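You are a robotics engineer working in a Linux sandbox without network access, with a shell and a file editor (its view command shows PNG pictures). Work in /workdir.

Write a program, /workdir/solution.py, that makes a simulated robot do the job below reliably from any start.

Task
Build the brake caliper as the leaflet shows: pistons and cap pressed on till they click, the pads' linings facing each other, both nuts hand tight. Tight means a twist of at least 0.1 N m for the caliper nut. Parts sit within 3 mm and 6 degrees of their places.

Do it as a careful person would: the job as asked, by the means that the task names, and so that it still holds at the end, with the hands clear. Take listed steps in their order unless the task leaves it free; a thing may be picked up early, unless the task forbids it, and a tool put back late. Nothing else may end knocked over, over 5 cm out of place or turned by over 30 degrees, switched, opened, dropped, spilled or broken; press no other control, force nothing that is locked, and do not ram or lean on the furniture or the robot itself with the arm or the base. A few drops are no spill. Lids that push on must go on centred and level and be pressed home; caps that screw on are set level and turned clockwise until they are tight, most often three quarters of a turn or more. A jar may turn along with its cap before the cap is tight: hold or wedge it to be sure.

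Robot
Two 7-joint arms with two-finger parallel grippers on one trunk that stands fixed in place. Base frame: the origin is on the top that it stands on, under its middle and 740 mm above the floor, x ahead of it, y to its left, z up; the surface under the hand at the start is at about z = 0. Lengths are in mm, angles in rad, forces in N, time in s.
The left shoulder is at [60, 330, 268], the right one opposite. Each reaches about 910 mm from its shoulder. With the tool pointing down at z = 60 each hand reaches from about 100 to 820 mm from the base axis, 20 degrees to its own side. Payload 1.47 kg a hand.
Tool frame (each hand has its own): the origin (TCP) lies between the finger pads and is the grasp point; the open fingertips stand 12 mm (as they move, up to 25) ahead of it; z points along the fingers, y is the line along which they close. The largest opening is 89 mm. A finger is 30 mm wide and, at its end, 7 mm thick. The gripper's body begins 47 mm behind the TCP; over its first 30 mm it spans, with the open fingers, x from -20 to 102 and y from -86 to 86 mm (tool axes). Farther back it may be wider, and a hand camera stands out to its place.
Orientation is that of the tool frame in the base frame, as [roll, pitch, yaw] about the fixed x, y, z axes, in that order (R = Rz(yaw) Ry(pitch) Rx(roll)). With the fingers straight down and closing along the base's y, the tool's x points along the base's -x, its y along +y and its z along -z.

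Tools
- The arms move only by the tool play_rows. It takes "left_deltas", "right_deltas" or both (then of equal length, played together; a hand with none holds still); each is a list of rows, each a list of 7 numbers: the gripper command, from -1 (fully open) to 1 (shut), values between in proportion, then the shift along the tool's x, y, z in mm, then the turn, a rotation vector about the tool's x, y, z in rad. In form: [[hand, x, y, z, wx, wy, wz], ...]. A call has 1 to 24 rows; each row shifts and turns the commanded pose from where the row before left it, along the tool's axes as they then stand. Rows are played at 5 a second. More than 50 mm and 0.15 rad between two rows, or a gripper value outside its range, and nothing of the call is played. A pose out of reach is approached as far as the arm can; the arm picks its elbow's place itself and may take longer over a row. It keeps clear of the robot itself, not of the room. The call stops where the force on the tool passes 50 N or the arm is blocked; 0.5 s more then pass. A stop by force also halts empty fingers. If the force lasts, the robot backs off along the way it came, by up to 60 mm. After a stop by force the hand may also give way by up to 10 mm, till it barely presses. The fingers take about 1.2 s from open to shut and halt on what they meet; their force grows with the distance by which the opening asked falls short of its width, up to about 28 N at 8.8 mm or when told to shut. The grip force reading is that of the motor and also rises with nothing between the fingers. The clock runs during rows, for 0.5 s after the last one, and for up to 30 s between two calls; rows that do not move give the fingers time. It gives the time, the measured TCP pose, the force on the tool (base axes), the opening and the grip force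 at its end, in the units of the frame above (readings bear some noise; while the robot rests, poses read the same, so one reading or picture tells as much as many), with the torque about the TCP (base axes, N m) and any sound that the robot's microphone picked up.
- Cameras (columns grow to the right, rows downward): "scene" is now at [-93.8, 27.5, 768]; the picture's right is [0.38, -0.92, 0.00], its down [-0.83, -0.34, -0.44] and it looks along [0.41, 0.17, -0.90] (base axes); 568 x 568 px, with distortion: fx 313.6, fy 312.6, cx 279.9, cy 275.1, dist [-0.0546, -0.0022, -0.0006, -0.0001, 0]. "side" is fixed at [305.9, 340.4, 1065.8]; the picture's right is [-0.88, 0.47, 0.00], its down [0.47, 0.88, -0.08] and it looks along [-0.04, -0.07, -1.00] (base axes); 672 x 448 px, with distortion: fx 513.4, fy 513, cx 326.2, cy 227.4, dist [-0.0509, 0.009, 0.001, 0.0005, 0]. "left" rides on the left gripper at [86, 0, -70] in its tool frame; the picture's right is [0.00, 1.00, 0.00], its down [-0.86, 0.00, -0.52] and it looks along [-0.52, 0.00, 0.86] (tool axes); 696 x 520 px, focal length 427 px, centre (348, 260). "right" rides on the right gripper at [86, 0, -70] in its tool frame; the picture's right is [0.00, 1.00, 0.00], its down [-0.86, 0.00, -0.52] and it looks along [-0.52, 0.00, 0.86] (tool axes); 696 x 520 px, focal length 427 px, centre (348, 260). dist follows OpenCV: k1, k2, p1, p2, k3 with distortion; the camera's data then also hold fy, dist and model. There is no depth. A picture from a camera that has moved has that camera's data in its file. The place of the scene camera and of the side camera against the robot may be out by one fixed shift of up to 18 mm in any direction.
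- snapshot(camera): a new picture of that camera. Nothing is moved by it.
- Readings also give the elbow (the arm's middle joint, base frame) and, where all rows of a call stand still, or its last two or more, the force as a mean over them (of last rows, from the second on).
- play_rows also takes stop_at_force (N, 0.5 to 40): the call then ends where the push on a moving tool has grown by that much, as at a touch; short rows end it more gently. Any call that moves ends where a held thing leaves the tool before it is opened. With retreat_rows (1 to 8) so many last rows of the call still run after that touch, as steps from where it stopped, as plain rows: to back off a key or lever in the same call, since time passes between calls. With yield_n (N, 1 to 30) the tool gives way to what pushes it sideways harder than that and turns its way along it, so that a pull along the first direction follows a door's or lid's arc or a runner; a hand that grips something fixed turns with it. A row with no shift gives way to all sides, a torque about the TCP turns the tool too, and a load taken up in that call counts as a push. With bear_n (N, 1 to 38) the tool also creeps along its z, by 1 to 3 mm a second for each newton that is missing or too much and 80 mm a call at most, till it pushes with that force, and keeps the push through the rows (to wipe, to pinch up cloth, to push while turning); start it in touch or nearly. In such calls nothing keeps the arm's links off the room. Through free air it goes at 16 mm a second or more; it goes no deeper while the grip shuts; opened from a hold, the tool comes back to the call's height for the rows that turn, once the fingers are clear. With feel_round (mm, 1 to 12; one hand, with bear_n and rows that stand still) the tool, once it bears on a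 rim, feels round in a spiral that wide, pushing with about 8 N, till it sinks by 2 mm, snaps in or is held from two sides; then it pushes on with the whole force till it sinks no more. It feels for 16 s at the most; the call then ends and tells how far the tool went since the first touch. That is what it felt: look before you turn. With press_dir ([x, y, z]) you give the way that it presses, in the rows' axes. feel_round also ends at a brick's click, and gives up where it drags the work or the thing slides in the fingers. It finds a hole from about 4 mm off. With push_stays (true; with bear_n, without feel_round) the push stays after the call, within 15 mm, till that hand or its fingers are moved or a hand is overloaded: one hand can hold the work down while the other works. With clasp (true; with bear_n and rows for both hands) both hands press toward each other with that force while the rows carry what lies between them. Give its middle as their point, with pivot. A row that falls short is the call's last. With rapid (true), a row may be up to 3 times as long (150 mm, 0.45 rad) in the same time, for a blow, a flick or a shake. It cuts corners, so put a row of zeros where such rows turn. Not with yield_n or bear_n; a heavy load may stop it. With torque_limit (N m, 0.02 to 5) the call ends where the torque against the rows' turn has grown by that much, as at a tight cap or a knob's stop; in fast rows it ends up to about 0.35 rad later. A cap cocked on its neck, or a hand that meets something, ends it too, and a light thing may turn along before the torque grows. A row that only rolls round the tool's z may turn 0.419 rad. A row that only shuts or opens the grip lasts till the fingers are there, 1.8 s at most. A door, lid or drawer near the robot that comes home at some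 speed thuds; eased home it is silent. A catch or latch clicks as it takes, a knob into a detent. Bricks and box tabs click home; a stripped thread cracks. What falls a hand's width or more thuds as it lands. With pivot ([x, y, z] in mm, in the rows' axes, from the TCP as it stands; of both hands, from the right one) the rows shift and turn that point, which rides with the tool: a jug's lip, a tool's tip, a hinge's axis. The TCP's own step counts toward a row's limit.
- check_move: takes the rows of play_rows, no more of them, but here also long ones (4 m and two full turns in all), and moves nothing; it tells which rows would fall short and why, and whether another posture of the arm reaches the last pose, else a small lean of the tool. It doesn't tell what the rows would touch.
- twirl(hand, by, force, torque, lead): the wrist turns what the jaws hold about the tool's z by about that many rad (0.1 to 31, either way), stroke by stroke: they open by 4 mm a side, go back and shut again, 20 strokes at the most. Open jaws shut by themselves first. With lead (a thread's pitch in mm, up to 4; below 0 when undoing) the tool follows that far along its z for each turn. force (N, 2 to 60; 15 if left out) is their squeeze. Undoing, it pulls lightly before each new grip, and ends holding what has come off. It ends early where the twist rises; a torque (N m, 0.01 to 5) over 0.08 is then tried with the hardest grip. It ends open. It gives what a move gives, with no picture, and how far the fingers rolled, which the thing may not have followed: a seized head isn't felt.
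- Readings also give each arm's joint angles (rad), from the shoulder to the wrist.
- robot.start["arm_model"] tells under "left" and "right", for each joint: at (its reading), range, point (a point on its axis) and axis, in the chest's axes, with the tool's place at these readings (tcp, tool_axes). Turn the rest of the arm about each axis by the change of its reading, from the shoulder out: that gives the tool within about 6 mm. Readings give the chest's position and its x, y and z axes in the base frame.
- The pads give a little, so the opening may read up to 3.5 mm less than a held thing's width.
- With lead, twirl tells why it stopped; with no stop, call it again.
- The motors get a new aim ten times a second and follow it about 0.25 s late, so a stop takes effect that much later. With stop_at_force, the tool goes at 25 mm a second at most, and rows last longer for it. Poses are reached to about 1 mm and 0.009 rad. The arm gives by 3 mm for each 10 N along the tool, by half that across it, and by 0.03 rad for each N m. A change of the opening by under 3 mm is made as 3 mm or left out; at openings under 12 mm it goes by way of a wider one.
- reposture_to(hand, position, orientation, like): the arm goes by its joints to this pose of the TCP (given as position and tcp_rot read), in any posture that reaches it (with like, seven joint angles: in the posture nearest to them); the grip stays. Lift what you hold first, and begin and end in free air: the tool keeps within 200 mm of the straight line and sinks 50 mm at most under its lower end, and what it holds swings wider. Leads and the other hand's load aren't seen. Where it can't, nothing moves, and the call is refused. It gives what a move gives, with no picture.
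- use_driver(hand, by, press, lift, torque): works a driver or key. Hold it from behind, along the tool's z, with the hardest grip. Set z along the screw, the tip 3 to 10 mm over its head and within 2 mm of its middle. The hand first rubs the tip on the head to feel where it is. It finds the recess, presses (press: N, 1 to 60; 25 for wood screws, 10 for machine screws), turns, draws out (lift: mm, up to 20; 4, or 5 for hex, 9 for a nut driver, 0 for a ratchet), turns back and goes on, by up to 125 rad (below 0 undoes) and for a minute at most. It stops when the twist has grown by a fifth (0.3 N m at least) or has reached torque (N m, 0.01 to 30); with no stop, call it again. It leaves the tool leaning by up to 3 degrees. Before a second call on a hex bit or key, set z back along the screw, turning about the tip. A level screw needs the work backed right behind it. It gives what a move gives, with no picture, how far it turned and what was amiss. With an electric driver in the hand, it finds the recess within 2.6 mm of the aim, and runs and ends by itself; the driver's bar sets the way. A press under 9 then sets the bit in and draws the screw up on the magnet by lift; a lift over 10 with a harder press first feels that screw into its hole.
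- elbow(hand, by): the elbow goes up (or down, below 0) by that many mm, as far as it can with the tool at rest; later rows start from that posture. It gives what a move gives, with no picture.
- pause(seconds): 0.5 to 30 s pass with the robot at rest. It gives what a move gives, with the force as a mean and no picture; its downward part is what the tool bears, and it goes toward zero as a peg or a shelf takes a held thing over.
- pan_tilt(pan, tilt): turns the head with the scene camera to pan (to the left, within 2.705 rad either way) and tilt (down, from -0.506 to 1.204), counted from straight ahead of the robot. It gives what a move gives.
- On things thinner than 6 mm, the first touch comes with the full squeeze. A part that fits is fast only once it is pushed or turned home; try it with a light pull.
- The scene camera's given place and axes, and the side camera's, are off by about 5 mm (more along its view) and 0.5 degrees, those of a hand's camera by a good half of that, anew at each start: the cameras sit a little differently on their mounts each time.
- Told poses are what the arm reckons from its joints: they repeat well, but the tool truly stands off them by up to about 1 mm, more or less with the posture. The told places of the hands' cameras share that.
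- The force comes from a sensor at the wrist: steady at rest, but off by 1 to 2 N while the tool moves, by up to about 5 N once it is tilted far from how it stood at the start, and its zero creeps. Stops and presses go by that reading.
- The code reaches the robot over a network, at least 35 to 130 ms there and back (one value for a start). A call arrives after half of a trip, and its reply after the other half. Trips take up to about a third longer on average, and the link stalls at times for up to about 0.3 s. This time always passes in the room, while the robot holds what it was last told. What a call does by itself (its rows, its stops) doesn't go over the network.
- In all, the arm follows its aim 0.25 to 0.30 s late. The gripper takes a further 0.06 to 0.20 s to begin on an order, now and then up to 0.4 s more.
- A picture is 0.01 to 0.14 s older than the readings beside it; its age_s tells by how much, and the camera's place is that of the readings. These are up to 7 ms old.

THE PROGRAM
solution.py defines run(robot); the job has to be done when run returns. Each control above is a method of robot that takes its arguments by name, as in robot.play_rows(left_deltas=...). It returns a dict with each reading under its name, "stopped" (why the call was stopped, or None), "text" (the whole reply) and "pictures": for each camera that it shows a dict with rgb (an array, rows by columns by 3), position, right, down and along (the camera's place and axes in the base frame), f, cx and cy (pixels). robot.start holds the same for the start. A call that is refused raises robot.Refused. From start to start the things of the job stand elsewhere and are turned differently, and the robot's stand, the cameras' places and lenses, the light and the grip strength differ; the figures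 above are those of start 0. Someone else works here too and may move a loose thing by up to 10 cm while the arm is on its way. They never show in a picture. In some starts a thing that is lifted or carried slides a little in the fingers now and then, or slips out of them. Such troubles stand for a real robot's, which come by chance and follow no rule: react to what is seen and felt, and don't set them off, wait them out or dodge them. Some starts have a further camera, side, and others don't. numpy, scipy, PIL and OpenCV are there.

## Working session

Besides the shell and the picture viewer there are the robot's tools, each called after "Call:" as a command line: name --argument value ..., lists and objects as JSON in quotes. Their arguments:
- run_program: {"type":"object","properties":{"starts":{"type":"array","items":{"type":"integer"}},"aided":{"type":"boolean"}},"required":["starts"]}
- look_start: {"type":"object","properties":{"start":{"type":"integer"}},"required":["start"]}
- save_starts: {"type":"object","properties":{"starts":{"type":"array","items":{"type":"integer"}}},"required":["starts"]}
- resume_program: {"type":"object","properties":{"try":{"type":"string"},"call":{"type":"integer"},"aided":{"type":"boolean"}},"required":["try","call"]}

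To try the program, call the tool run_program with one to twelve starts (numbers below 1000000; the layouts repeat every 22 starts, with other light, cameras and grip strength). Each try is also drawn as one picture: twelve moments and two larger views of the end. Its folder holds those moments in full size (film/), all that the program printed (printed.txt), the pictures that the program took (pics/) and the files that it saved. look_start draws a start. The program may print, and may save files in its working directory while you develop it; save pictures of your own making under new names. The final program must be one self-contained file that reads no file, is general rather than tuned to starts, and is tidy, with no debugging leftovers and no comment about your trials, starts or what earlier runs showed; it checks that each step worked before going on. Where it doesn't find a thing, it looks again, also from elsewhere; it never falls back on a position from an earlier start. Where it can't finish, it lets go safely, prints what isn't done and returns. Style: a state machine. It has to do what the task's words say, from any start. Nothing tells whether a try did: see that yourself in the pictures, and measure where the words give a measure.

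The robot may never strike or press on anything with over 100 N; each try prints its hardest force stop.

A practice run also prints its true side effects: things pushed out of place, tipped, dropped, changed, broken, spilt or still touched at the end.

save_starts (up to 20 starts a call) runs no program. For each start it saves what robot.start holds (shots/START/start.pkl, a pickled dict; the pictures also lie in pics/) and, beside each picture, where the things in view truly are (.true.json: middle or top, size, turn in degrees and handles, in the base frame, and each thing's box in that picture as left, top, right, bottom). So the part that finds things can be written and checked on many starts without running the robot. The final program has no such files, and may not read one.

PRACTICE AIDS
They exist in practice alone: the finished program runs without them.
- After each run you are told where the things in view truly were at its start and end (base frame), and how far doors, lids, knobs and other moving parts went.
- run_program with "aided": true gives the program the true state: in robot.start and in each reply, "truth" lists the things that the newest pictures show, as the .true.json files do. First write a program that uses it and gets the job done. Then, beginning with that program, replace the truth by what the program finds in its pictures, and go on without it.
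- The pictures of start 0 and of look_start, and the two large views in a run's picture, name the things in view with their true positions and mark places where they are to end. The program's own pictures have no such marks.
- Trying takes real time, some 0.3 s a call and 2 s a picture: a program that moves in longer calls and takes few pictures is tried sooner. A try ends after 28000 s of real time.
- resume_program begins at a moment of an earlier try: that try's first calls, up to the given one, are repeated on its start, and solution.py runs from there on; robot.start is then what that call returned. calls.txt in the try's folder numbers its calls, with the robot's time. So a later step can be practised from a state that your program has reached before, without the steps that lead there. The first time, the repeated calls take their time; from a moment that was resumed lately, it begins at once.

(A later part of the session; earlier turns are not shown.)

Call:
run_program --starts '[232,276,284,292,298,303,304,305,307,309,312,316]' --aided true

```text
start 232: the program ran to its end; ended at 1487 s after 694 calls; force stops 0; side effects: none; picture: runs/030_start232/film.png
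truly, at the start (base frame, mm): caliper body middle [191.0, -88.0, 60.0], turned -89.0 degrees; pad pin middle [175.0, 90.0, 32.0], turned -90.0 degrees; brake pad middle [271.0, 190.0, 23.0], turned -90.0 degrees; pad pin middle [175.0, 50.0, 32.0], turned -90.0 degrees; brake pad middle [271.0, 80.0, 23.0], turned 90.0 degrees; outer caliper half middle [289.0, -364.0, 34.0], turned 83.0 degrees; brake piston middle [175.0, 210.0, 20.0], turned -90.0 degrees; caliper nut middle [156.0, -221.0, 15.0], turned -51.0 degrees; brake piston middle [175.0, 147.0, 20.0], turned -90.0 degrees; caliper nut middle [133.0, -254.0, 8.0], turned 0.0 degrees; bleed nipple cap middle [212.0, -369.0, 16.0], turned 87.0 degrees; brake caliper leaflet middle [486.0, -12.0, 133.0], turned -87.0 degrees; brake pad board middle [225.0, 135.0, 12.0], turned -90.0 degrees; orange t-shirt middle [467.0, -348.0, 44.0], its own corners (two of the hem, then the upper outer ends) [[373.0, -356.0, 4.0], [477.0, -329.0, 2.0], [386.0, -477.0, 12.0], [398.0, -288.0, 1.0]], the middle of its top edge [577.0, -380.0, 5.0], 12% lying open; caliper parts board middle [233.0, -312.0, 9.0], turned -95.0 degrees
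truly, at the end (base frame, mm): caliper body middle [191.0, -87.0, 60.0], turned -89.0 degrees; pad pin middle [212.0, -113.0, 61.0], turned -32.0 degrees; brake pad middle [194.0, -87.0, 65.0], turned -89.0 degrees; pad pin middle [212.0, -61.0, 61.0], turned -44.0 degrees; brake pad middle [193.0, -85.0, 74.0], turned 90.0 degrees; outer caliper half middle [192.0, -88.0, 102.0], turned 91.0 degrees; brake piston middle [186.0, -106.0, 49.0], turned -92.0 degrees; caliper nut middle [192.0, -144.0, 112.0], turned 94.0 degrees; brake piston middle [185.0, -69.0, 49.0], turned -99.0 degrees; caliper nut middle [191.0, -30.0, 112.0], turned 35.0 degrees; bleed nipple cap middle [192.0, -88.0, 119.0], turned 117.0 degrees; orange t-shirt middle [467.0, -348.0, 44.0], its own corners (two of the hem, then the upper outer ends) [[373.0, -356.0, 4.0], [477.0, -329.0, 2.0], [386.0, -477.0, 12.0], [398.0, -288.0, 1.0]], the middle of its top edge [577.0, -380.0, 5.0], 12% lying open; caliper parts board middle [233.0, -312.0, 9.0], turned -95.0 degrees; brake caliper leaflet middle [486.0, -12.0, 133.0], turned -87.0 degrees
Setback: the piston slipped out of the fingers
The caliper is built.

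start 276: the program ran to its end; ended at 1333 s after 615 calls; force stops 0; side effects: none; picture: runs/030_start276/film.png
truly, at the start (base frame, mm): caliper body middle [191.0, -88.0, 60.0], turned -89.0 degrees; pad pin middle [175.0, 90.0, 32.0], turned -90.0 degrees; brake pad middle [271.0, 190.0, 23.0], turned -90.0 degrees; pad pin middle [175.0, 50.0, 32.0], turned -90.0 degrees; brake pad middle [271.0, 80.0, 23.0], turned 90.0 degrees; outer caliper half middle [289.0, -364.0, 34.0], turned 83.0 degrees; brake piston middle [175.0, 210.0, 20.0], turned -90.0 degrees; caliper nut middle [156.0, -221.0, 15.0], turned -51.0 degrees; brake piston middle [175.0, 147.0, 20.0], turned -90.0 degrees; caliper nut middle [133.0, -254.0, 8.0], turned 0.0 degrees; bleed nipple cap middle [212.0, -369.0, 16.0], turned 87.0 degrees; brake caliper leaflet middle [486.0, -12.0, 133.0], turned -87.0 degrees; brake pad board middle [225.0, 135.0, 12.0], turned -90.0 degrees; orange t-shirt middle [467.0, -348.0, 44.0], its own corners (two of the hem, then the upper outer ends) [[373.0, -356.0, 4.0], [477.0, -329.0, 2.0], [386.0, -477.0, 12.0], [398.0, -288.0, 1.0]], the middle of its top edge [577.0, -380.0, 5.0], 12% lying open; caliper parts board middle [233.0, -312.0, 9.0], turned -95.0 degrees
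truly, at the end (base frame, mm): caliper body middle [191.0, -88.0, 60.0], turned -89.0 degrees; pad pin middle [212.0, -113.0, 61.0], turned -137.0 degrees; brake pad middle [194.0, -88.0, 65.0], turned -89.0 degrees; pad pin middle [211.0, -61.0, 61.0], turned -91.0 degrees; brake pad middle [192.0, -88.0, 74.0], turned 91.0 degrees; outer caliper half middle [191.0, -87.0, 102.0], turned 91.0 degrees; brake piston middle [186.0, -106.0, 49.0], turned -103.0 degrees; caliper nut middle [192.0, -145.0, 112.0], turned -102.0 degrees; brake piston middle [185.0, -69.0, 49.0], turned -53.0 degrees; caliper nut middle [190.0, -31.0, 112.0], turned 95.0 degrees; bleed nipple cap middle [191.0, -87.0, 119.0], turned 81.0 degrees; orange t-shirt middle [467.0, -348.0, 44.0], its own corners (two of the hem, then the upper outer ends) [[373.0, -356.0, 4.0], [477.0, -329.0, 2.0], [386.0, -477.0, 12.0], [398.0, -288.0, 1.0]], the middle of its top edge [577.0, -380.0, 5.0], 12% lying open; caliper parts board middle [233.0, -312.0, 9.0], turned -95.0 degrees; brake caliper leaflet middle [486.0, -12.0, 133.0], turned -87.0 degrees
The caliper is built.

start 284: the program ran to its end; ended at 1357 s after 602 calls; force stops 0; side effects: none; picture: runs/030_start284/film.png
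truly, at the start (base frame, mm): caliper body middle [176.0, 15.0, 60.0], turned -86.0 degrees; pad pin middle [175.0, 190.0, 32.0], turned -90.0 degrees; brake pad middle [271.0, 290.0, 23.0], turned -90.0 degrees; pad pin middle [175.0, 150.0, 32.0], turned -90.0 degrees; brake pad middle [271.0, 180.0, 23.0], turned 90.0 degrees; outer caliper half middle [259.0, -280.0, 34.0], turned -155.0 degrees; brake piston middle [175.0, 310.0, 20.0], turned -90.0 degrees; caliper nut middle [153.0, -226.0, 15.0], turned 2.0 degrees; brake piston middle [144.0, 228.0, 20.0], turned 24.0 degrees; caliper nut middle [179.0, -135.0, 15.0], turned -18.0 degrees; bleed nipple cap middle [161.0, -178.0, 16.0], turned -41.0 degrees; brake caliper leaflet middle [483.0, 75.0, 133.0], turned -87.0 degrees; brake pad board middle [225.0, 235.0, 12.0], turned -90.0 degrees; orange t-shirt middle [467.0, -248.0, 44.0], its own corners (two of the hem, then the upper outer ends) [[373.0, -256.0, 4.0], [477.0, -229.0, 2.0], [386.0, -377.0, 12.0], [398.0, -188.0, 1.0]], the middle of its top edge [577.0, -280.0, 5.0], 12% lying open; caliper parts board middle [239.0, -232.0, 9.0], turned -99.0 degrees
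truly, at the end (base frame, mm): caliper body middle [176.0, 15.0, 60.0], turned -86.0 degrees; pad pin middle [195.0, 42.0, 61.0], turned -131.0 degrees; brake pad middle [179.0, 15.0, 65.0], turned -86.0 degrees; pad pin middle [199.0, -10.0, 61.0], turned -86.0 degrees; brake pad middle [178.0, 15.0, 74.0], turned 94.0 degrees; outer caliper half middle [177.0, 14.0, 102.0], turned 93.0 degrees; brake piston middle [171.0, -4.0, 49.0], turned -161.0 degrees; caliper nut middle [180.0, -42.0, 112.0], turned -113.0 degrees; brake piston middle [169.0, 33.0, 49.0], turned 103.0 degrees; caliper nut middle [173.0, 72.0, 112.0], turned -68.0 degrees; bleed nipple cap middle [177.0, 14.0, 119.0], turned -42.0 degrees; orange t-shirt middle [467.0, -248.0, 44.0], its own corners (two of the hem, then the upper outer ends) [[373.0, -256.0, 4.0], [477.0, -229.0, 2.0], [386.0, -377.0, 12.0], [398.0, -188.0, 1.0]], the middle of its top edge [577.0, -280.0, 5.0], 12% lying open; caliper parts board middle [239.0, -232.0, 9.0], turned -99.0 degrees
Setback: the piston is not where it was
The caliper is built.

start 292: the program ran to its end; ended at 1273 s after 550 calls; force stops 0; side effects: none; picture: runs/030_start292/film.png
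truly, at the start (base frame, mm): caliper body middle [244.0, 223.0, 60.0], turned -5.0 degrees; pad pin middle [175.0, 390.0, 32.0], turned -90.0 degrees; brake pad middle [271.0, 490.0, 23.0], turned -90.0 degrees; pad pin middle [175.0, 350.0, 32.0], turned -90.0 degrees; brake pad middle [271.0, 380.0, 23.0], turned 90.0 degrees; outer caliper half middle [187.0, -80.0, 31.0], turned 57.0 degrees; brake piston middle [175.0, 510.0, 20.0], turned -90.0 degrees; caliper nut middle [137.0, 2.0, 15.0], turned -54.0 degrees; brake piston middle [175.0, 447.0, 20.0], turned -90.0 degrees; caliper nut middle [147.0, -42.0, 15.0], turned -117.0 degrees; bleed nipple cap middle [191.0, 27.0, 16.0], turned -150.0 degrees; orange t-shirt middle [467.0, -48.0, 44.0], its own corners (two of the hem, then the upper outer ends) [[373.0, -56.0, 4.0], [477.0, -29.0, 2.0], [386.0, -177.0, 12.0], [398.0, 12.0, 1.0]], the middle of its top edge [577.0, -80.0, 5.0], 12% lying open; caliper parts board middle [224.0, -28.0, 9.0], turned -89.0 degrees; brake caliper leaflet middle [488.0, 348.0, 133.0], turned -91.0 degrees
truly, at the end (base frame, mm): caliper body middle [244.0, 223.0, 60.0], turned -5.0 degrees; pad pin middle [271.0, 241.0, 61.0], turned -152.0 degrees; brake pad middle [244.0, 225.0, 65.0], turned -5.0 degrees; pad pin middle [220.0, 245.0, 61.0], turned -18.0 degrees; brake pad middle [244.0, 225.0, 74.0], turned 175.0 degrees; outer caliper half middle [243.0, 223.0, 102.0], turned -6.0 degrees; brake piston middle [262.0, 215.0, 49.0], turned -172.0 degrees; caliper nut middle [301.0, 217.0, 112.0], turned -32.0 degrees; brake piston middle [225.0, 218.0, 49.0], turned -128.0 degrees; caliper nut middle [187.0, 228.0, 112.0], turned -164.0 degrees; bleed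 nipple cap middle [244.0, 223.0, 119.0], turned -141.0 degrees; orange t-shirt middle [467.0, -48.0, 44.0], its own corners (two of the hem, then the upper outer ends) [[373.0, -56.0, 4.0], [477.0, -29.0, 2.0], [386.0, -177.0, 12.0], [398.0, 12.0, 1.0]], the middle of its top edge [577.0, -80.0, 5.0], 12% lying open
Setback: the piston is not where it was
The caliper is built.

start 298: the program ran to its end; ended at 1444 s after 657 calls; force stops 0; side effects: none; picture: runs/030_start298/film.png
truly, at the start (base frame, mm): caliper body middle [191.0, -88.0, 60.0], turned -89.0 degrees; brake pad middle [271.0, 190.0, 23.0], turned -90.0 degrees; pad pin middle [175.0, 50.0, 32.0], turned -90.0 degrees; brake pad middle [271.0, 80.0, 23.0], turned 90.0 degrees; outer caliper half middle [289.0, -364.0, 34.0], turned 83.0 degrees; brake piston middle [175.0, 210.0, 20.0], turned -90.0 degrees; caliper nut middle [156.0, -221.0, 15.0], turned -51.0 degrees; brake piston middle [175.0, 147.0, 20.0], turned -90.0 degrees; caliper nut middle [133.0, -254.0, 8.0], turned 0.0 degrees; bleed nipple cap middle [212.0, -369.0, 16.0], turned 87.0 degrees; brake caliper leaflet middle [486.0, -12.0, 133.0], turned -87.0 degrees; brake pad board middle [225.0, 135.0, 12.0], turned -90.0 degrees; orange t-shirt middle [467.0, -348.0, 44.0], its own corners (two of the hem, then the upper outer ends) [[373.0, -356.0, 4.0], [477.0, -329.0, 2.0], [386.0, -477.0, 12.0], [398.0, -288.0, 1.0]], the middle of its top edge [577.0, -380.0, 5.0], 12% lying open; caliper parts board middle [233.0, -312.0, 9.0], turned -95.0 degrees
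truly, at the end (base frame, mm): caliper body middle [191.0, -88.0, 60.0], turned -89.0 degrees; pad pin middle [212.0, -113.0, 61.0], turned -118.0 degrees; brake pad middle [193.0, -87.0, 65.0], turned -89.0 degrees; pad pin middle [211.0, -61.0, 61.0], turned -91.0 degrees; brake pad middle [193.0, -87.0, 74.0], turned 91.0 degrees; outer caliper half middle [191.0, -88.0, 102.0], turned 91.0 degrees; brake piston middle [185.0, -69.0, 49.0], turned -107.0 degrees; caliper nut middle [192.0, -145.0, 112.0], turned -117.0 degrees; brake piston middle [185.0, -106.0, 49.0], turned 114.0 degrees; caliper nut middle [190.0, -31.0, 112.0], turned 94.0 degrees; bleed nipple cap middle [191.0, -87.0, 119.0], turned 82.0 degrees; orange t-shirt middle [467.0, -348.0, 44.0], its own corners (two of the hem, then the upper outer ends) [[373.0, -356.0, 4.0], [477.0, -329.0, 2.0], [386.0, -477.0, 12.0], [398.0, -288.0, 1.0]], the middle of its top edge [577.0, -380.0, 5.0], 12% lying open; caliper parts board middle [233.0, -312.0, 9.0], turned -95.0 degrees; brake caliper leaflet middle [486.0, -12.0, 133.0], turned -87.0 degrees
Setback: it found no way there; nothing moved
The caliper is built.

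start 303: the program ran to its end; ended at 1866 s after 803 calls; force stops 0; side effects: none; picture: runs/030_start303/film.png
truly, at the start (base frame, mm): caliper body middle [201.0, -48.0, 60.0], turned 101.0 degrees; pad pin middle [225.0, 140.0, 32.0], turned -90.0 degrees; brake pad middle [321.0, 240.0, 23.0], turned -90.0 degrees; pad pin middle [225.0, 100.0, 32.0], turned -90.0 degrees; brake pad middle [321.0, 130.0, 23.0], turned 90.0 degrees; outer caliper half middle [337.0, -257.0, 33.0], turned -172.0 degrees; brake piston middle [225.0, 260.0, 20.0], turned -90.0 degrees; caliper nut middle [210.0, -160.0, 8.0], turned 97.0 degrees; brake piston middle [225.0, 197.0, 20.0], turned -90.0 degrees; caliper nut middle [261.0, -353.0, 15.0], turned 108.0 degrees; bleed nipple cap middle [235.0, -225.0, 16.0], turned -20.0 degrees; brake caliper leaflet middle [539.0, 109.0, 133.0], turned -83.0 degrees; orange t-shirt middle [517.0, -298.0, 44.0], its own corners (two of the hem, then the upper outer ends) [[423.0, -306.0, 4.0], [527.0, -279.0, 2.0], [436.0, -427.0, 12.0], [448.0, -238.0, 1.0]], the middle of its top edge [627.0, -330.0, 5.0], 12% lying open; brake pad board middle [275.0, 185.0, 12.0], turned -90.0 degrees; caliper parts board middle [275.0, -265.0, 9.0], turned -90.0 degrees
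truly, at the end (base frame, mm): caliper body middle [201.0, -48.0, 60.0], turned 101.0 degrees; pad pin middle [176.0, -26.0, 61.0], turned -48.0 degrees; brake pad middle [199.0, -49.0, 65.0], turned 101.0 degrees; pad pin middle [186.0, -78.0, 61.0], turned -19.0 degrees; brake pad middle [198.0, -49.0, 74.0], turned -79.0 degrees; outer caliper half middle [200.0, -48.0, 102.0], turned -80.0 degrees; brake piston middle [203.0, -29.0, 49.0], turned -136.0 degrees; caliper nut middle [211.0, -104.0, 112.0], turned -77.0 degrees; brake piston middle [210.0, -65.0, 49.0], turned -33.0 degrees; caliper nut middle [190.0, 8.0, 112.0], turned 105.0 degrees; bleed nipple cap middle [200.0, -48.0, 119.0], turned -55.0 degrees; orange t-shirt middle [517.0, -298.0, 44.0], its own corners (two of the hem, then the upper outer ends) [[423.0, -306.0, 4.0], [527.0, -279.0, 2.0], [436.0, -427.0, 12.0], [448.0, -238.0, 1.0]], the middle of its top edge [627.0, -330.0, 5.0], 12% lying open; caliper parts board middle [275.0, -265.0, 9.0], turned -90.0 degrees
Setback: no clear way for the left arm
Setback: no clear way for the left arm
Setback: no clear way for the left arm
The caliper is built.

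start 304: the program ran to its end; ended at 782 s after 550 calls; force stops 0; side effects: none; picture: runs/030_start304/film.png
truly, at the start (base frame, mm): caliper body middle [222.0, 13.0, 60.0], turned -170.0 degrees; pad pin middle [175.0, 190.0, 32.0], turned -90.0 degrees; brake pad middle [271.0, 290.0, 23.0], turned -90.0 degrees; pad pin middle [175.0, 150.0, 32.0], turned -90.0 degrees; brake pad middle [271.0, 180.0, 23.0], turned 90.0 degrees; outer caliper half middle [276.0, -261.0, 33.0], turned 158.0 degrees; brake piston middle [175.0, 310.0, 20.0], turned -90.0 degrees; caliper nut middle [168.0, -303.0, 15.0], turned 58.0 degrees; brake piston middle [175.0, 247.0, 20.0], turned -90.0 degrees; caliper nut middle [117.0, -174.0, 8.0], turned 72.0 degrees; bleed nipple cap middle [133.0, -205.0, 16.0], turned 98.0 degrees; brake caliper leaflet middle [485.0, 114.0, 133.0], turned -78.0 degrees; orange t-shirt middle [467.0, -248.0, 44.0], its own corners (two of the hem, then the upper outer ends) [[373.0, -256.0, 4.0], [477.0, -229.0, 2.0], [386.0, -377.0, 12.0], [398.0, -188.0, 1.0]], the middle of its top edge [577.0, -280.0, 5.0], 12% lying open; brake pad board middle [225.0, 235.0, 12.0], turned -90.0 degrees
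truly, at the end (base frame, mm): caliper body middle [222.0, 13.0, 60.0], turned -170.0 degrees; pad pin middle [175.0, 190.0, 32.0], turned -90.0 degrees; brake pad middle [271.0, 290.0, 23.0], turned -90.0 degrees; pad pin middle [175.0, 150.0, 32.0], turned -90.0 degrees; brake pad middle [271.0, 180.0, 23.0], turned 90.0 degrees; outer caliper half middle [276.0, -261.0, 33.0], turned 158.0 degrees; brake piston middle [203.0, 16.0, 50.0], turned 61.0 degrees; caliper nut middle [168.0, -303.0, 15.0], turned 58.0 degrees; brake piston middle [175.0, 249.0, 22.0], turned -97.0 degrees; caliper nut middle [117.0, -174.0, 8.0], turned 72.0 degrees; bleed nipple cap middle [133.0, -205.0, 16.0], turned 98.0 degrees; orange t-shirt middle [467.0, -248.0, 44.0], its own corners (two of the hem, then the upper outer ends) [[373.0, -256.0, 4.0], [477.0, -229.0, 2.0], [386.0, -377.0, 12.0], [398.0, -188.0, 1.0]], the middle of its top edge [577.0, -280.0, 5.0], 12% lying open; caliper parts board middle [218.0, -209.0, 9.0], turned -90.0 degrees
Setback: the piston sits wrongly
Setback: the piston is not in its seat
Setback: the piston does not go into its seat
Setback: the right arm falls short
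Setback: the right arm falls short
Setback: the right arm falls short
Setback: the right arm falls short
Setback: it found no way there; nothing moved
Setback: the right arm falls short
Setback: the right arm falls short
Not done: piston, piston, pin, pin, pad with its lining up, pad with its lining down, outer half, nut, nut, cap

start 305: the program ran to its end; ended at 1210 s after 540 calls; force stops 0; side effects: none; picture: runs/030_start305/film.png
truly, at the start (base frame, mm): caliper body middle [268.0, 41.0, 60.0], turned 37.0 degrees; pad pin middle [227.0, 250.0, 32.0], turned -89.0 degrees; brake pad middle [322.0, 352.0, 23.0], turned -89.0 degrees; pad pin middle [228.0, 211.0, 32.0], turned -89.0 degrees; brake pad middle [324.0, 242.0, 23.0], turned 91.0 degrees; outer caliper half middle [341.0, -285.0, 28.0], turned -112.0 degrees; brake piston middle [225.0, 370.0, 20.0], turned -89.0 degrees; caliper nut middle [241.0, -205.0, 15.0], turned -44.0 degrees; brake piston middle [266.0, 202.0, 20.0], turned -92.0 degrees; caliper nut middle [210.0, -144.0, 15.0], turned -98.0 degrees; bleed nipple cap middle [219.0, -264.0, 16.0], turned -2.0 degrees; brake caliper leaflet middle [522.0, 191.0, 133.0], turned -94.0 degrees; orange t-shirt middle [517.0, -198.0, 44.0], its own corners (two of the hem, then the upper outer ends) [[423.0, -206.0, 4.0], [527.0, -179.0, 2.0], [436.0, -327.0, 12.0], [448.0, -138.0, 1.0]], the middle of its top edge [627.0, -230.0, 5.0], 12% lying open; brake pad board middle [277.0, 296.0, 12.0], turned -89.0 degrees; caliper parts board middle [288.0, -186.0, 9.0], turned -95.0 degrees
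truly, at the end (base frame, mm): caliper body middle [268.0, 41.0, 60.0], turned 37.0 degrees; pad pin middle [235.0, 42.0, 61.0], turned -58.0 degrees; brake pad middle [267.0, 42.0, 65.0], turned 37.0 degrees; pad pin middle [277.0, 73.0, 61.0], turned -95.0 degrees; brake pad middle [267.0, 42.0, 74.0], turned -143.0 degrees; outer caliper half middle [268.0, 42.0, 102.0], turned 37.0 degrees; brake piston middle [286.0, 47.0, 49.0], turned 16.0 degrees; caliper nut middle [222.0, 7.0, 112.0], turned -19.0 degrees; brake piston middle [257.0, 25.0, 49.0], turned -39.0 degrees; caliper nut middle [313.0, 75.0, 112.0], turned -63.0 degrees; bleed nipple cap middle [268.0, 42.0, 119.0], turned 5.0 degrees; orange t-shirt middle [517.0, -198.0, 44.0], its own corners (two of the hem, then the upper outer ends) [[423.0, -206.0, 4.0], [527.0, -179.0, 2.0], [436.0, -327.0, 12.0], [448.0, -138.0, 1.0]], the middle of its top edge [627.0, -230.0, 5.0], 12% lying open; caliper parts board middle [288.0, -186.0, 9.0], turned -95.0 degrees
The caliper is built.

start 307: the program ran to its end; ended at 1336 s after 594 calls; force stops 0; side effects: none; picture: runs/030_start307/film.png
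truly, at the start (base frame, mm): caliper body middle [183.0, 203.0, 60.0], turned 95.0 degrees; pad pin middle [175.0, 390.0, 32.0], turned -90.0 degrees; brake pad middle [271.0, 490.0, 23.0], turned -90.0 degrees; brake pad middle [271.0, 380.0, 23.0], turned 90.0 degrees; outer caliper half middle [264.0, 54.0, 27.0], turned -10.0 degrees; brake piston middle [175.0, 510.0, 20.0], turned -90.0 degrees; caliper nut middle [136.0, 45.0, 15.0], turned 44.0 degrees; brake piston middle [175.0, 447.0, 20.0], turned -90.0 degrees; caliper nut middle [214.0, -59.0, 15.0], turned 76.0 degrees; bleed nipple cap middle [159.0, -118.0, 7.0], turned 113.0 degrees; orange t-shirt middle [467.0, -48.0, 44.0], its own corners (two of the hem, then the upper outer ends) [[373.0, -56.0, 4.0], [477.0, -29.0, 2.0], [386.0, -177.0, 12.0], [398.0, 12.0, 1.0]], the middle of its top edge [577.0, -80.0, 5.0], 12% lying open; caliper parts board middle [225.0, -15.0, 9.0], turned -90.0 degrees; brake caliper leaflet middle [464.0, 357.0, 133.0], turned -81.0 degrees
truly, at the end (base frame, mm): caliper body middle [183.0, 203.0, 60.0], turned 95.0 degrees; brake pad middle [181.0, 202.0, 65.0], turned 95.0 degrees; brake pad middle [181.0, 203.0, 74.0], turned -85.0 degrees; outer caliper half middle [183.0, 203.0, 102.0], turned -86.0 degrees; brake piston middle [191.0, 185.0, 49.0], turned 155.0 degrees; caliper nut middle [188.0, 146.0, 112.0], turned 38.0 degrees; brake piston middle [188.0, 222.0, 49.0], turned 141.0 degrees; caliper nut middle [179.0, 260.0, 112.0], turned 67.0 degrees; bleed nipple cap middle [183.0, 203.0, 119.0], turned 164.0 degrees; orange t-shirt middle [467.0, -48.0, 44.0], its own corners (two of the hem, then the upper outer ends) [[373.0, -56.0,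 4.0], [477.0, -29.0, 2.0], [386.0, -177.0, 12.0], [398.0, 12.0, 1.0]], the middle of its top edge [577.0, -80.0, 5.0], 12% lying open
The caliper is built.

start 309: the program ran to its end; ended at 1529 s after 983 calls; force stops 1, the hardest at 50 N; side effects: bc piston is still touched; picture: runs/030_start309/film.png
truly, at the start (base frame, mm): caliper body middle [212.0, 222.0, 60.0], turned -178.0 degrees; pad pin middle [178.0, 402.0, 32.0], turned -91.0 degrees; brake pad middle [276.0, 500.0, 23.0], turned -91.0 degrees; pad pin middle [177.0, 362.0, 32.0], turned -91.0 degrees; brake pad middle [274.0, 390.0, 23.0], turned 89.0 degrees; outer caliper half middle [323.0, 61.0, 24.0], turned -82.0 degrees; brake piston middle [180.0, 522.0, 20.0], turned -91.0 degrees; caliper nut middle [164.0, 2.0, 15.0], turned 85.0 degrees; brake piston middle [179.0, 459.0, 20.0], turned -91.0 degrees; caliper nut middle [224.0, -62.0, 15.0], turned -141.0 degrees; bleed nipple cap middle [203.0, 11.0, 16.0], turned 91.0 degrees; orange t-shirt middle [467.0, -48.0, 44.0], its own corners (two of the hem, then the upper outer ends) [[373.0, -56.0, 4.0], [477.0, -29.0, 2.0], [386.0, -177.0, 12.0], [398.0, 12.0, 1.0]], the middle of its top edge [577.0, -80.0, 5.0], 12% lying open; brake caliper leaflet middle [503.0, 342.0, 133.0], turned -91.0 degrees; caliper parts board middle [222.0, -4.0, 9.0], turned -87.0 degrees
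truly, at the end (base frame, mm): caliper body middle [212.0, 222.0, 60.0], turned -178.0 degrees; pad pin middle [177.0, 402.0, 32.0], turned -91.0 degrees; brake pad middle [275.0, 501.0, 23.0], turned -91.0 degrees; pad pin middle [177.0, 362.0, 32.0], turned -91.0 degrees; brake pad middle [273.0, 391.0, 23.0], turned 89.0 degrees; outer caliper half middle [323.0, 61.0, 24.0], turned -82.0 degrees; brake piston middle [209.0, 216.0, 67.0], turned 41.0 degrees; caliper nut middle [164.0, 2.0, 15.0], turned 85.0 degrees; brake piston middle [177.0, 462.0, 30.0], turned -87.0 degrees; caliper nut middle [224.0, -62.0, 15.0], turned -141.0 degrees; bleed nipple cap middle [203.0, 11.0, 16.0], turned 91.0 degrees; brake pad board middle [228.0, 446.0, 12.0], turned -91.0 degrees; brake caliper leaflet middle [503.0, 342.0, 133.0], turned -91.0 degrees; orange t-shirt middle [467.0, -48.0, 44.0], its own corners (two of the hem, then the upper outer ends) [[373.0, -56.0, 4.0], [477.0, -29.0, 2.0], [386.0, -177.0, 12.0], [398.0, 12.0, 1.0]], the middle of its top edge [577.0, -80.0, 5.0], 12% lying open
Setback: the body is not where it was
Setback: the body is not where it was
Setback: the piston sits wrongly
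Setback: the piston does not go into its seat
Setback: the piston slipped out of the fingers
Setback: the piston slipped out of the fingers
Setback: the body is not where it was
Setback: the left arm falls short
Setback: the left arm falls short
Setback: the left arm falls short
Setback: the left arm falls short
Not done: piston, piston, pin, pin, pad with its lining up, pad with its lining down, outer half, nut, nut, cap

start 312: the program ran to its end; ended at 1404 s after 654 calls; force stops 0; side effects: none; picture: runs/030_start312/film.png
truly, at the start (base frame, mm): caliper body middle [166.0, -104.0, 60.0], turned 55.0 degrees; pad pin middle [175.0, 90.0, 32.0], turned -90.0 degrees; brake pad middle [271.0, 190.0, 23.0], turned -90.0 degrees; pad pin middle [175.0, 50.0, 32.0], turned -90.0 degrees; brake pad middle [271.0, 80.0, 23.0], turned 90.0 degrees; outer caliper half middle [261.0, -404.0, 28.0], turned -90.0 degrees; brake piston middle [175.0, 210.0, 20.0], turned -90.0 degrees; caliper nut middle [309.0, -237.0, 10.0], turned 37.0 degrees; brake piston middle [175.0, 147.0, 20.0], turned -90.0 degrees; caliper nut middle [182.0, -431.0, 8.0], turned 177.0 degrees; bleed nipple cap middle [323.0, -352.0, 7.0], turned -42.0 degrees; brake caliper leaflet middle [497.0, -18.0, 133.0], turned -80.0 degrees; orange t-shirt middle [467.0, -348.0, 44.0], its own corners (two of the hem, then the upper outer ends) [[373.0, -356.0, 4.0], [477.0, -329.0, 2.0], [386.0, -477.0, 12.0], [398.0, -288.0, 1.0]], the middle of its top edge [577.0, -380.0, 5.0], 12% lying open; brake pad board middle [225.0, 135.0, 12.0], turned -90.0 degrees; caliper parts board middle [215.0, -320.0, 9.0], turned -87.0 degrees
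truly, at the end (base frame, mm): caliper body middle [166.0, -104.0, 60.0], turned 55.0 degrees; pad pin middle [164.0, -71.0, 61.0], turned -35.0 degrees; brake pad middle [164.0, -103.0, 65.0], turned 55.0 degrees; pad pin middle [134.0, -114.0, 61.0], turned -21.0 degrees; brake pad middle [164.0, -103.0, 74.0], turned -125.0 degrees; outer caliper half middle [166.0, -103.0, 102.0], turned 55.0 degrees; brake piston middle [160.0, -123.0, 49.0], turned -33.0 degrees; caliper nut middle [199.0, -57.0, 112.0], turned -32.0 degrees; brake piston middle [182.0, -92.0, 49.0], turned -8.0 degrees; caliper nut middle [133.0, -151.0, 112.0], turned -76.0 degrees; bleed nipple cap middle [166.0, -103.0, 119.0], turned 6.0 degrees; orange t-shirt middle [467.0, -348.0, 44.0], its own corners (two of the hem, then the upper outer ends) [[373.0, -356.0, 4.0], [477.0, -329.0, 2.0], [386.0, -477.0, 12.0], [398.0, -288.0, 1.0]], the middle of its top edge [577.0, -380.0, 5.0], 12% lying open; caliper parts board middle [215.0, -320.0, 9.0], turned -87.0 degrees; brake caliper leaflet middle [497.0, -18.0, 133.0], turned -80.0 degrees
Setback: the piston slipped out of the fingers
The caliper is built.

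start 316: the program ran to its end; ended at 2279 s after 1397 calls; force stops 0; side effects: none; picture: runs/030_start316/film.png
truly, at the start (base frame, mm): caliper body middle [260.0, 29.0, 60.0], turned -4.0 degrees; brake pad middle [271.0, 290.0, 23.0], turned -90.0 degrees; brake pad middle [271.0, 180.0, 23.0], turned 90.0 degrees; outer caliper half middle [215.0, -250.0, 31.0], turned 97.0 degrees; brake piston middle [175.0, 310.0, 20.0], turned -90.0 degrees; caliper nut middle [192.0, -131.0, 15.0], turned -172.0 degrees; brake piston middle [175.0, 247.0, 20.0], turned -90.0 degrees; caliper nut middle [138.0, -220.0, 10.0], turned 178.0 degrees; bleed nipple cap middle [130.0, -185.0, 7.0], turned 177.0 degrees; brake caliper leaflet middle [484.0, 144.0, 133.0], turned -90.0 degrees; orange t-shirt middle [467.0, -248.0, 44.0], its own corners (two of the hem, then the upper outer ends) [[373.0, -256.0, 4.0], [477.0, -229.0, 2.0], [386.0, -377.0, 12.0], [398.0, -188.0, 1.0]], the middle of its top edge [577.0, -280.0, 5.0], 12% lying open; caliper parts board middle [235.0, -218.0, 9.0], turned -89.0 degrees
truly, at the end (base frame, mm): caliper body middle [260.0, 28.0, 60.0], turned -4.0 degrees; brake pad middle [261.0, 31.0, 65.0], turned -4.0 degrees; brake pad middle [260.0, 30.0, 74.0], turned 176.0 degrees; outer caliper half middle [260.0, 29.0, 102.0], turned 176.0 degrees; brake piston middle [241.0, 24.0, 49.0], turned 43.0 degrees; caliper nut middle [317.0, 25.0, 112.0], turned 179.0 degrees; brake piston middle [278.0, 21.0, 49.0], turned -16.0 degrees; caliper nut middle [203.0, 32.0, 112.0], turned 104.0 degrees; bleed nipple cap middle [260.0, 29.0, 119.0], turned 157.0 degrees; orange t-shirt middle [467.0,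 -248.0, 44.0], its own corners (two of the hem, then the upper outer ends) [[373.0, -256.0, 4.0], [477.0, -229.0, 2.0], [386.0, -377.0, 12.0], [398.0, -188.0, 1.0]], the middle of its top edge [577.0, -280.0, 5.0], 12% lying open; caliper parts board middle [235.0, -218.0, 9.0], turned -89.0 degrees
Setback: the piston does not go into its seat
Setback: the piston does not go into its seat
The caliper is built.
```

```bash
cd /workdir; wc -l dev/src/*.py; cat dev/src/g_arm.py
```

```text
  195 dev/src/a_geom.py
  150 dev/src/b_shapes.py
  186 dev/src/c_vision.py
  151 dev/src/e_kin.py
   51 dev/src/f_camera.py
  321 dev/src/g_arm.py
  146 dev/src/h_find.py
  212 dev/src/j_plan.py
  354 dev/src/k_job.py
 1766 total


# --------------------------------------------------------------------------- moving the arms

SEATED = 2.3


class Setback(Exception):
    """A step did not work; it may be tried again."""


class Room:
    """What the arms have to keep clear of: the things on the table, the walls and the shelf overhead."""

    def __init__(self):
        unseen = Shape([Layer(rectangle(130, 700, -700, 700), 0, 150), Layer(rectangle(400, 700, -200, 700), 0, 255)], 100)
        self.things = [Thing(Kind("unseen table", unseen, any_colour, 0, []), np.eye(4))]
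        self.back, self.right = 635.0, -480.0

    def clearance(self, balls, ignored=()):
        centres, radii = balls[..., :3], balls[..., 3]
        x, y, z = np.moveaxis(centres, -1, 0)
        gaps = np.minimum.reduce([z, self.back - x, y - self.right, np.maximum(self.back - 270 - x, 710 - z)]) - radii
        for thing in self.things:
            near = norm(centres - thing.centre) - thing.shape.radius - radii < 50
            if thing not in ignored and near.any():
                gaps[near] = np.minimum(gaps[near], thing.distance(centres[near]) - radii[near])
        return gaps.min(-1)

    def admits(self, tool, gaps, ignored):
        """Whether a hand can come straight down to the pose and work there with these openings."""
        for gap in gaps:
            for balls, margin in zip(hand_balls(gap), (6.0, 0.3)):
                origins = tool[:3, 3] + np.outer((0, 8, 18, 30), Z)
                if self.clearance(placed_balls(tool[None, :3, :3], origins, balls), ignored).min() < margin:
                    return False
        return True

    def all(self, *kinds):
        return [thing for thing in self.things if thing.kind in kinds]

    def floor(self, kind, point):
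        """The height at which a thing of the kind is likely to rest at a point: on the table, a board or its rails."""
        if kind.wobble < 0.01:
            return 0.0
        boards = self.all(PAD_BOARD, PARTS_BOARD, BODY)
        around = np.c_[circle(15, point[:2]), np.full(48, 15)]
        if kind in FLAT_PARTS and any(board.distance(around).min() < 0 for board in boards):
            return 2 * BOARD_TOP
        return BOARD_TOP * any(board.distance([*point[:2], 4]) < 0 for board in boards)


class Rig:
    """The robot with its newest readings."""

    def __init__(self, robot):
        self.robot, self.reading, self.room = robot, robot.start, Room()
        self.chance = np.random.default_rng(0)
        self.arms = [Arm(self, name) for name in ("left", "right")]

    def call(self, control, **arguments):
        self.reading = getattr(self.robot, control)(**arguments)
        return self.reading


class Arm(Chain):
    EFFORT = np.array([1.0, 1.0, 0.8, 0.8, 0.6, 0.6, 0.3])
    PARKED = {"left": (-2.2, -0.1, 0, 2.1, 0, 1.14, 0), "right": (0.05, -0.6, 0, 2.2, 0, 1.54, 0)}

    def __init__(self, rig, name):
        super().__init__(rig.reading["arm_model"][name], rig.reading["chest position"])
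        self.rig, self.room, self.name = rig, rig.room, name
        self.aim, self.command = self.pose, -1.0
        self.load = self.grasp = None
        self.refused = []
        self.parked = np.array(self.PARKED[name], float)
        self.mount = camera_mount(rig.reading["pictures"][name])

    @property
    def other(self):
        return next(arm for arm in self.rig.arms if arm is not self)

    def read(self, quantity):
        return np.array(self.rig.reading[f"{self.name}_{quantity}"], float)

    @property
    def pose(self):
        return frame(Rotation.from_euler("xyz", self.read("tcp_rot")).as_matrix(), self.read("position"))

    @property
    def posture(self):
        return self.read("joint angles")

    @property
    def gap(self):
        return float(np.clip(self.read("finger_gap"), 0, WIDEST))

    def spare(self, postures, other_posture, gap, hand_margin=15.0):
        """By how many mm each posture keeps all safety distances."""
        postures, fingers = np.atleast_2d(postures), finger_balls(gap)
        if self.load:
            fingers += [(*point, 3) for point in apply(self.grasp, self.load.shape.points[::15])]
        *links, bulky, fine, fingers = self.balls(postures, *hand_balls(gap), np.array(fingers))
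        hand, inner = np.hstack([bulky, fingers]), np.hstack(links[:3])
        foreign = np.hstack(self.other.balls(other_posture, hand_balls(WIDEST)[0], np.array(finger_balls(0) + finger_balls(WIDEST))))
        return np.min([gap_between(links[3], np.hstack(links[:2])) * 3 - 140,
                       gap_between(links[4], inner) - 34,
                       gap_between(np.hstack([links[5], hand]), inner) - 25,
                       gap_between(bulky, np.hstack(links[3:5])) * 2 - 30,
                       gap_to_bases(fine) * 6,
                       gap_between(np.hstack([*links[2:], hand]), foreign) - 28,
                       gap_between(np.hstack(links[2:]), HEAD_BALLS) - 30,
                       gap_between(hand, HEAD_BALLS) - 8,
                       self.room.clearance(np.hstack(links[1:]), [self.load]) - 22,
                       self.room.clearance(hand, [self.load]) - hand_margin,
                       self.headroom(postures).min(1) * 200 - 10,
                       *(self.effort(postures, posture) * 60 - 24 for posture in self.refused)], axis=0)

    def effort(self, a, b):
        return norm((a - b) * self.EFFORT)

    def posture_for(self, poses, gap=WIDEST, start=None):
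        """The best posture at the first pose from which the tool can go on through the others, and its cost."""
        first = postures = self.postures_for(poses[0])
        spare = np.full(len(first), 25.0)
        for index, pose in enumerate(poses):
            if len(first) == 0:
                break
            postures, miss = self.follow(postures, pose)
            spare = np.minimum(spare, self.spare(postures, self.other.parked, gap, -100 if index else 15))
            kept = (spare > 0) & (miss < 1)
            first, postures, spare = first[kept], postures[kept], spare[kept]
        if len(first) == 0:
            return None, np.inf
        costs = self.effort(first, self.posture if start is None else start) + self.effort(first, postures)
        costs += np.interp(spare, (0, 8, 25), (6, 0.7, 0)) + 2 * (first[:, 5] < 0)
        return first[costs.argmin()], costs.min()

    def route_to(self, goal):
        """Postures that lead clear of everything to the goal: two random trees grow till they meet."""
        ends, chance = np.array([self.posture, goal]), self.rig.chance
        cramped = self.spare(ends, self.other.posture, self.gap) - 2

        def advance(a, b):
            line = np.linspace(a, b, int(np.abs(b - a).max() / 0.035) + 2)
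            from_ends = 40 * np.abs(line[:, None] - ends).max(2)
            spare = self.spare(line, self.other.posture, self.gap, 15 + from_ends.min(1, initial=25))
            clear = spare > (cramped + from_ends).min(1, initial=3)
            return clear.all(), b if clear.all() else line[int(clear.argmin() * 0.8)]

        def grow(tree, target):
            branch = tree[self.effort(np.array([path[-1] for path in tree]), target).argmin()]
            arrived, end = advance(branch[-1], target)
            tree.append([*branch, end])
            return arrived

        def divided(path, longest):
            return [posture for a, b in zip(path, path[1:]) for posture in np.linspace(a, b, int(self.effort(a, b) / longest) + 2)[1:]]

        def shortened(path):
            kept, path = path[:1], divided(path, 0.3)
            while path:
                farthest = next((i for i in range(len(path) - 1, 0, -1) if advance(kept[-1], path[i])[0]), 0)
                kept, path = [*kept, path[farthest]], path[farthest + 1:]
            return kept

        def nearly_straight(a, b):
            middle = (a + b) / 2
            bulge = self.tool(middle) - (self.tool(a) + self.tool(b)) / 2
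            return [b] if norm(bulge[:3, 3]) < 15 else nearly_straight(a, middle) + nearly_straight(middle, b)

        trees = [[[end]] for end in ends]
        for attempt in range(2000):
            one, other = trees[::1 if attempt % 2 else -1]
            spread = min(0.04 * attempt, 1.2) * chance.uniform(0.2, 1)
            target = ends[0] + (ends[1] - ends[0]) * chance.random() + chance.normal(0, spread, 7)
            grow(one, np.clip(target, self.low, self.high))
            if grow(other, one[-1][-1]):
                path = divided(shortened(shortened(trees[1][-1] + trees[0][-1][-2::-1])[::-1]), 0.9)
                return [posture for a, b in zip([ends[0], *path], path) for posture in nearly_straight(a, b)]
        raise Setback(f"no clear way for the {self.name} arm")

    def call(self, control, **arguments):
        reply = self.rig.call(control, **arguments)
        if self.load and ("left the tool" in (reply["stopped"] or "") or self.gap < 3):
            name, self.load = self.load.kind.name, None
            raise Setback(f"the {name} slipped out of the fingers")
        return reply

    def swing(self, posture):
        """Goes straight to a nearby posture; a step that the robot refuses is made in halves."""
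        pose = self.tool(posture)
        try:
            reply = self.call("reposture_to", hand=self.name, position=pose[:3, 3].tolist(), like=posture.tolist(),
                              orientation=Rotation.from_matrix(pose[:3, :3]).as_euler("xyz").tolist())
        except self.rig.robot.Refused:
            if self.effort(self.posture, posture) < 0.2:
                self.refused.append(posture)
                raise
            halfway = (self.posture + posture) / 2
            self.swing(halfway)
            if self.effort(self.posture, halfway) > 0.5 * self.effort(halfway, posture):
                raise
            return self.swing(posture)
        self.aim = pose
        if reply["stopped"]:
            raise Setback(reply["stopped"])

    def travel(self, goal):
        for posture in self.route_to(goal):
            self.swing(posture)

    def park(self):
        if self.effort(self.posture, self.parked) > 0.2:
            self.travel(self.parked)

    def reach(self, poses):
        """Brings the tool to the first pose, in a posture from which it can go on through the others."""
        posture, _ = self.posture_for(poses, self.gap)
        if posture is None:
            raise Setback(f"out of the {self.name} arm's reach")
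        self.other.park()
        self.travel(posture)

    def rows_to(self, pose, step):
        change = difference(inverse(self.aim) @ pose, np.eye(4))
        count = int(max(norm(change[:3]) / step, norm(change[3:]) / 0.12)) + 1
        return [[self.command, *turn(-change[3:] * i / count)[:3, :3] @ change[:3] / count, *change[3:] / count]
                for i in range(count)]

    def play(self, rows, **options):
        for first in range(0, len(rows), 24):
            part = np.array(rows[first:first + 24], float).tolist()
            reply = self.call("play_rows", **{f"{self.name}_deltas": part}, **options)
            if reply["stopped"]:
                break
        return reply

    def move(self, pose, step, **options):
        """Moves the tool straight to the pose and tells whether it was stopped on the way."""
        reply = self.play(self.rows_to(pose, step), **options)
        stopped, off = reply["stopped"], norm(difference(self.pose, pose) * [1, 1, 1, 100, 100, 100])
        self.aim = self.pose if stopped or off > 2 else pose
        if off > 4 and "out of reach" in reply["text"]:
            self.refused.append(self.posture)
            raise Setback(f"the {self.name} arm falls short")
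        return bool(stopped)

    def glide(self, pose, step=10.0):
        """Moves the tool straight to the pose through what should be free air."""
        if self.move(pose, step):
            raise Setback(self.rig.reading["stopped"])

    def rise(self, height):
        self.glide(shift(z=height) @ self.aim)

    def feel_round(self):
        self.play(self.still(10), bear_n=8, feel_round=5, press_dir=(-self.pose[2, :3]).tolist())
        self.aim = self.pose

    def tap_round(self):
        """Tries the places round about with light taps, till the held part goes a little way in."""
        rim = self.pose
        for offset in np.vstack([(0, 0), circle(1.2, corners=6), circle(2.3, corners=10)]):
            self.glide(shift(z=rim[2, 3] + 2 - self.aim[2, 3]) @ self.aim)
            self.glide(shift(*offset, 2) @ rim)
            self.move(shift(*offset, -3) @ rim, 1.2, stop_at_force=4)
            if self.pose[2, 3] < rim[2, 3] - 2:
                return

    def lower_load(self, height, beyond, seek=None):
        """Lowers the held part to a height, or so far beyond till it touches; on a rim `seek` finds the way in.

        Gives the distance that is left.
        """
        def left():
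            return (self.pose @ self.grasp)[2, 3] - height

        before = np.inf
        while 1.0 < left() < before - 1.5:
            before = left()
            self.move(shift(z=-before - beyond) @ self.aim, 1.2, stop_at_force=4)
            if left() < SEATED:
                break
            if seek:
                seek()
        return left()

    def withdraw(self):
        """Lifts the hand clear of the things on the table, and opens it if it is empty."""
        self.aim = self.pose
        if not self.load and self.command > -1:
            self.open_to(self.gap + 6)
        if self.pose[2, 3] < 160:
            self.play(self.rows_to(shift(z=min(170 - self.pose[2, 3], 50)) @ self.aim, 8))
            self.aim = self.pose

    def still(self, count=1):
        return [[self.command, 0, 0, 0, 0, 0, 0]] * count

    def open_to(self, gap):
        self.command = float(np.clip(1 - 2 * gap / WIDEST, -1, 1))
        return self.play(self.still())

    def look(self):
        self.call("pause", seconds=0.5)
        picture = self.rig.robot.snapshot(camera=self.name)["pictures"][self.name]
        view = View(picture, self.pose @ self.mount)
        for finger in finger_corners(self.gap):
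            view.blank(apply(self.pose, finger))
        if self.load:
            self.grasp = grasp_seen(View(picture, self.mount), self.load.shape, self.grasp)
            view.blank(apply(self.pose @ self.grasp, self.load.shape.corners))
        return view

    def look_from(self, posture):
        self.other.park()
        self.travel(posture)
        if not self.load and self.command > -1:
            self.open_to(WIDEST)
        return self.look()
```

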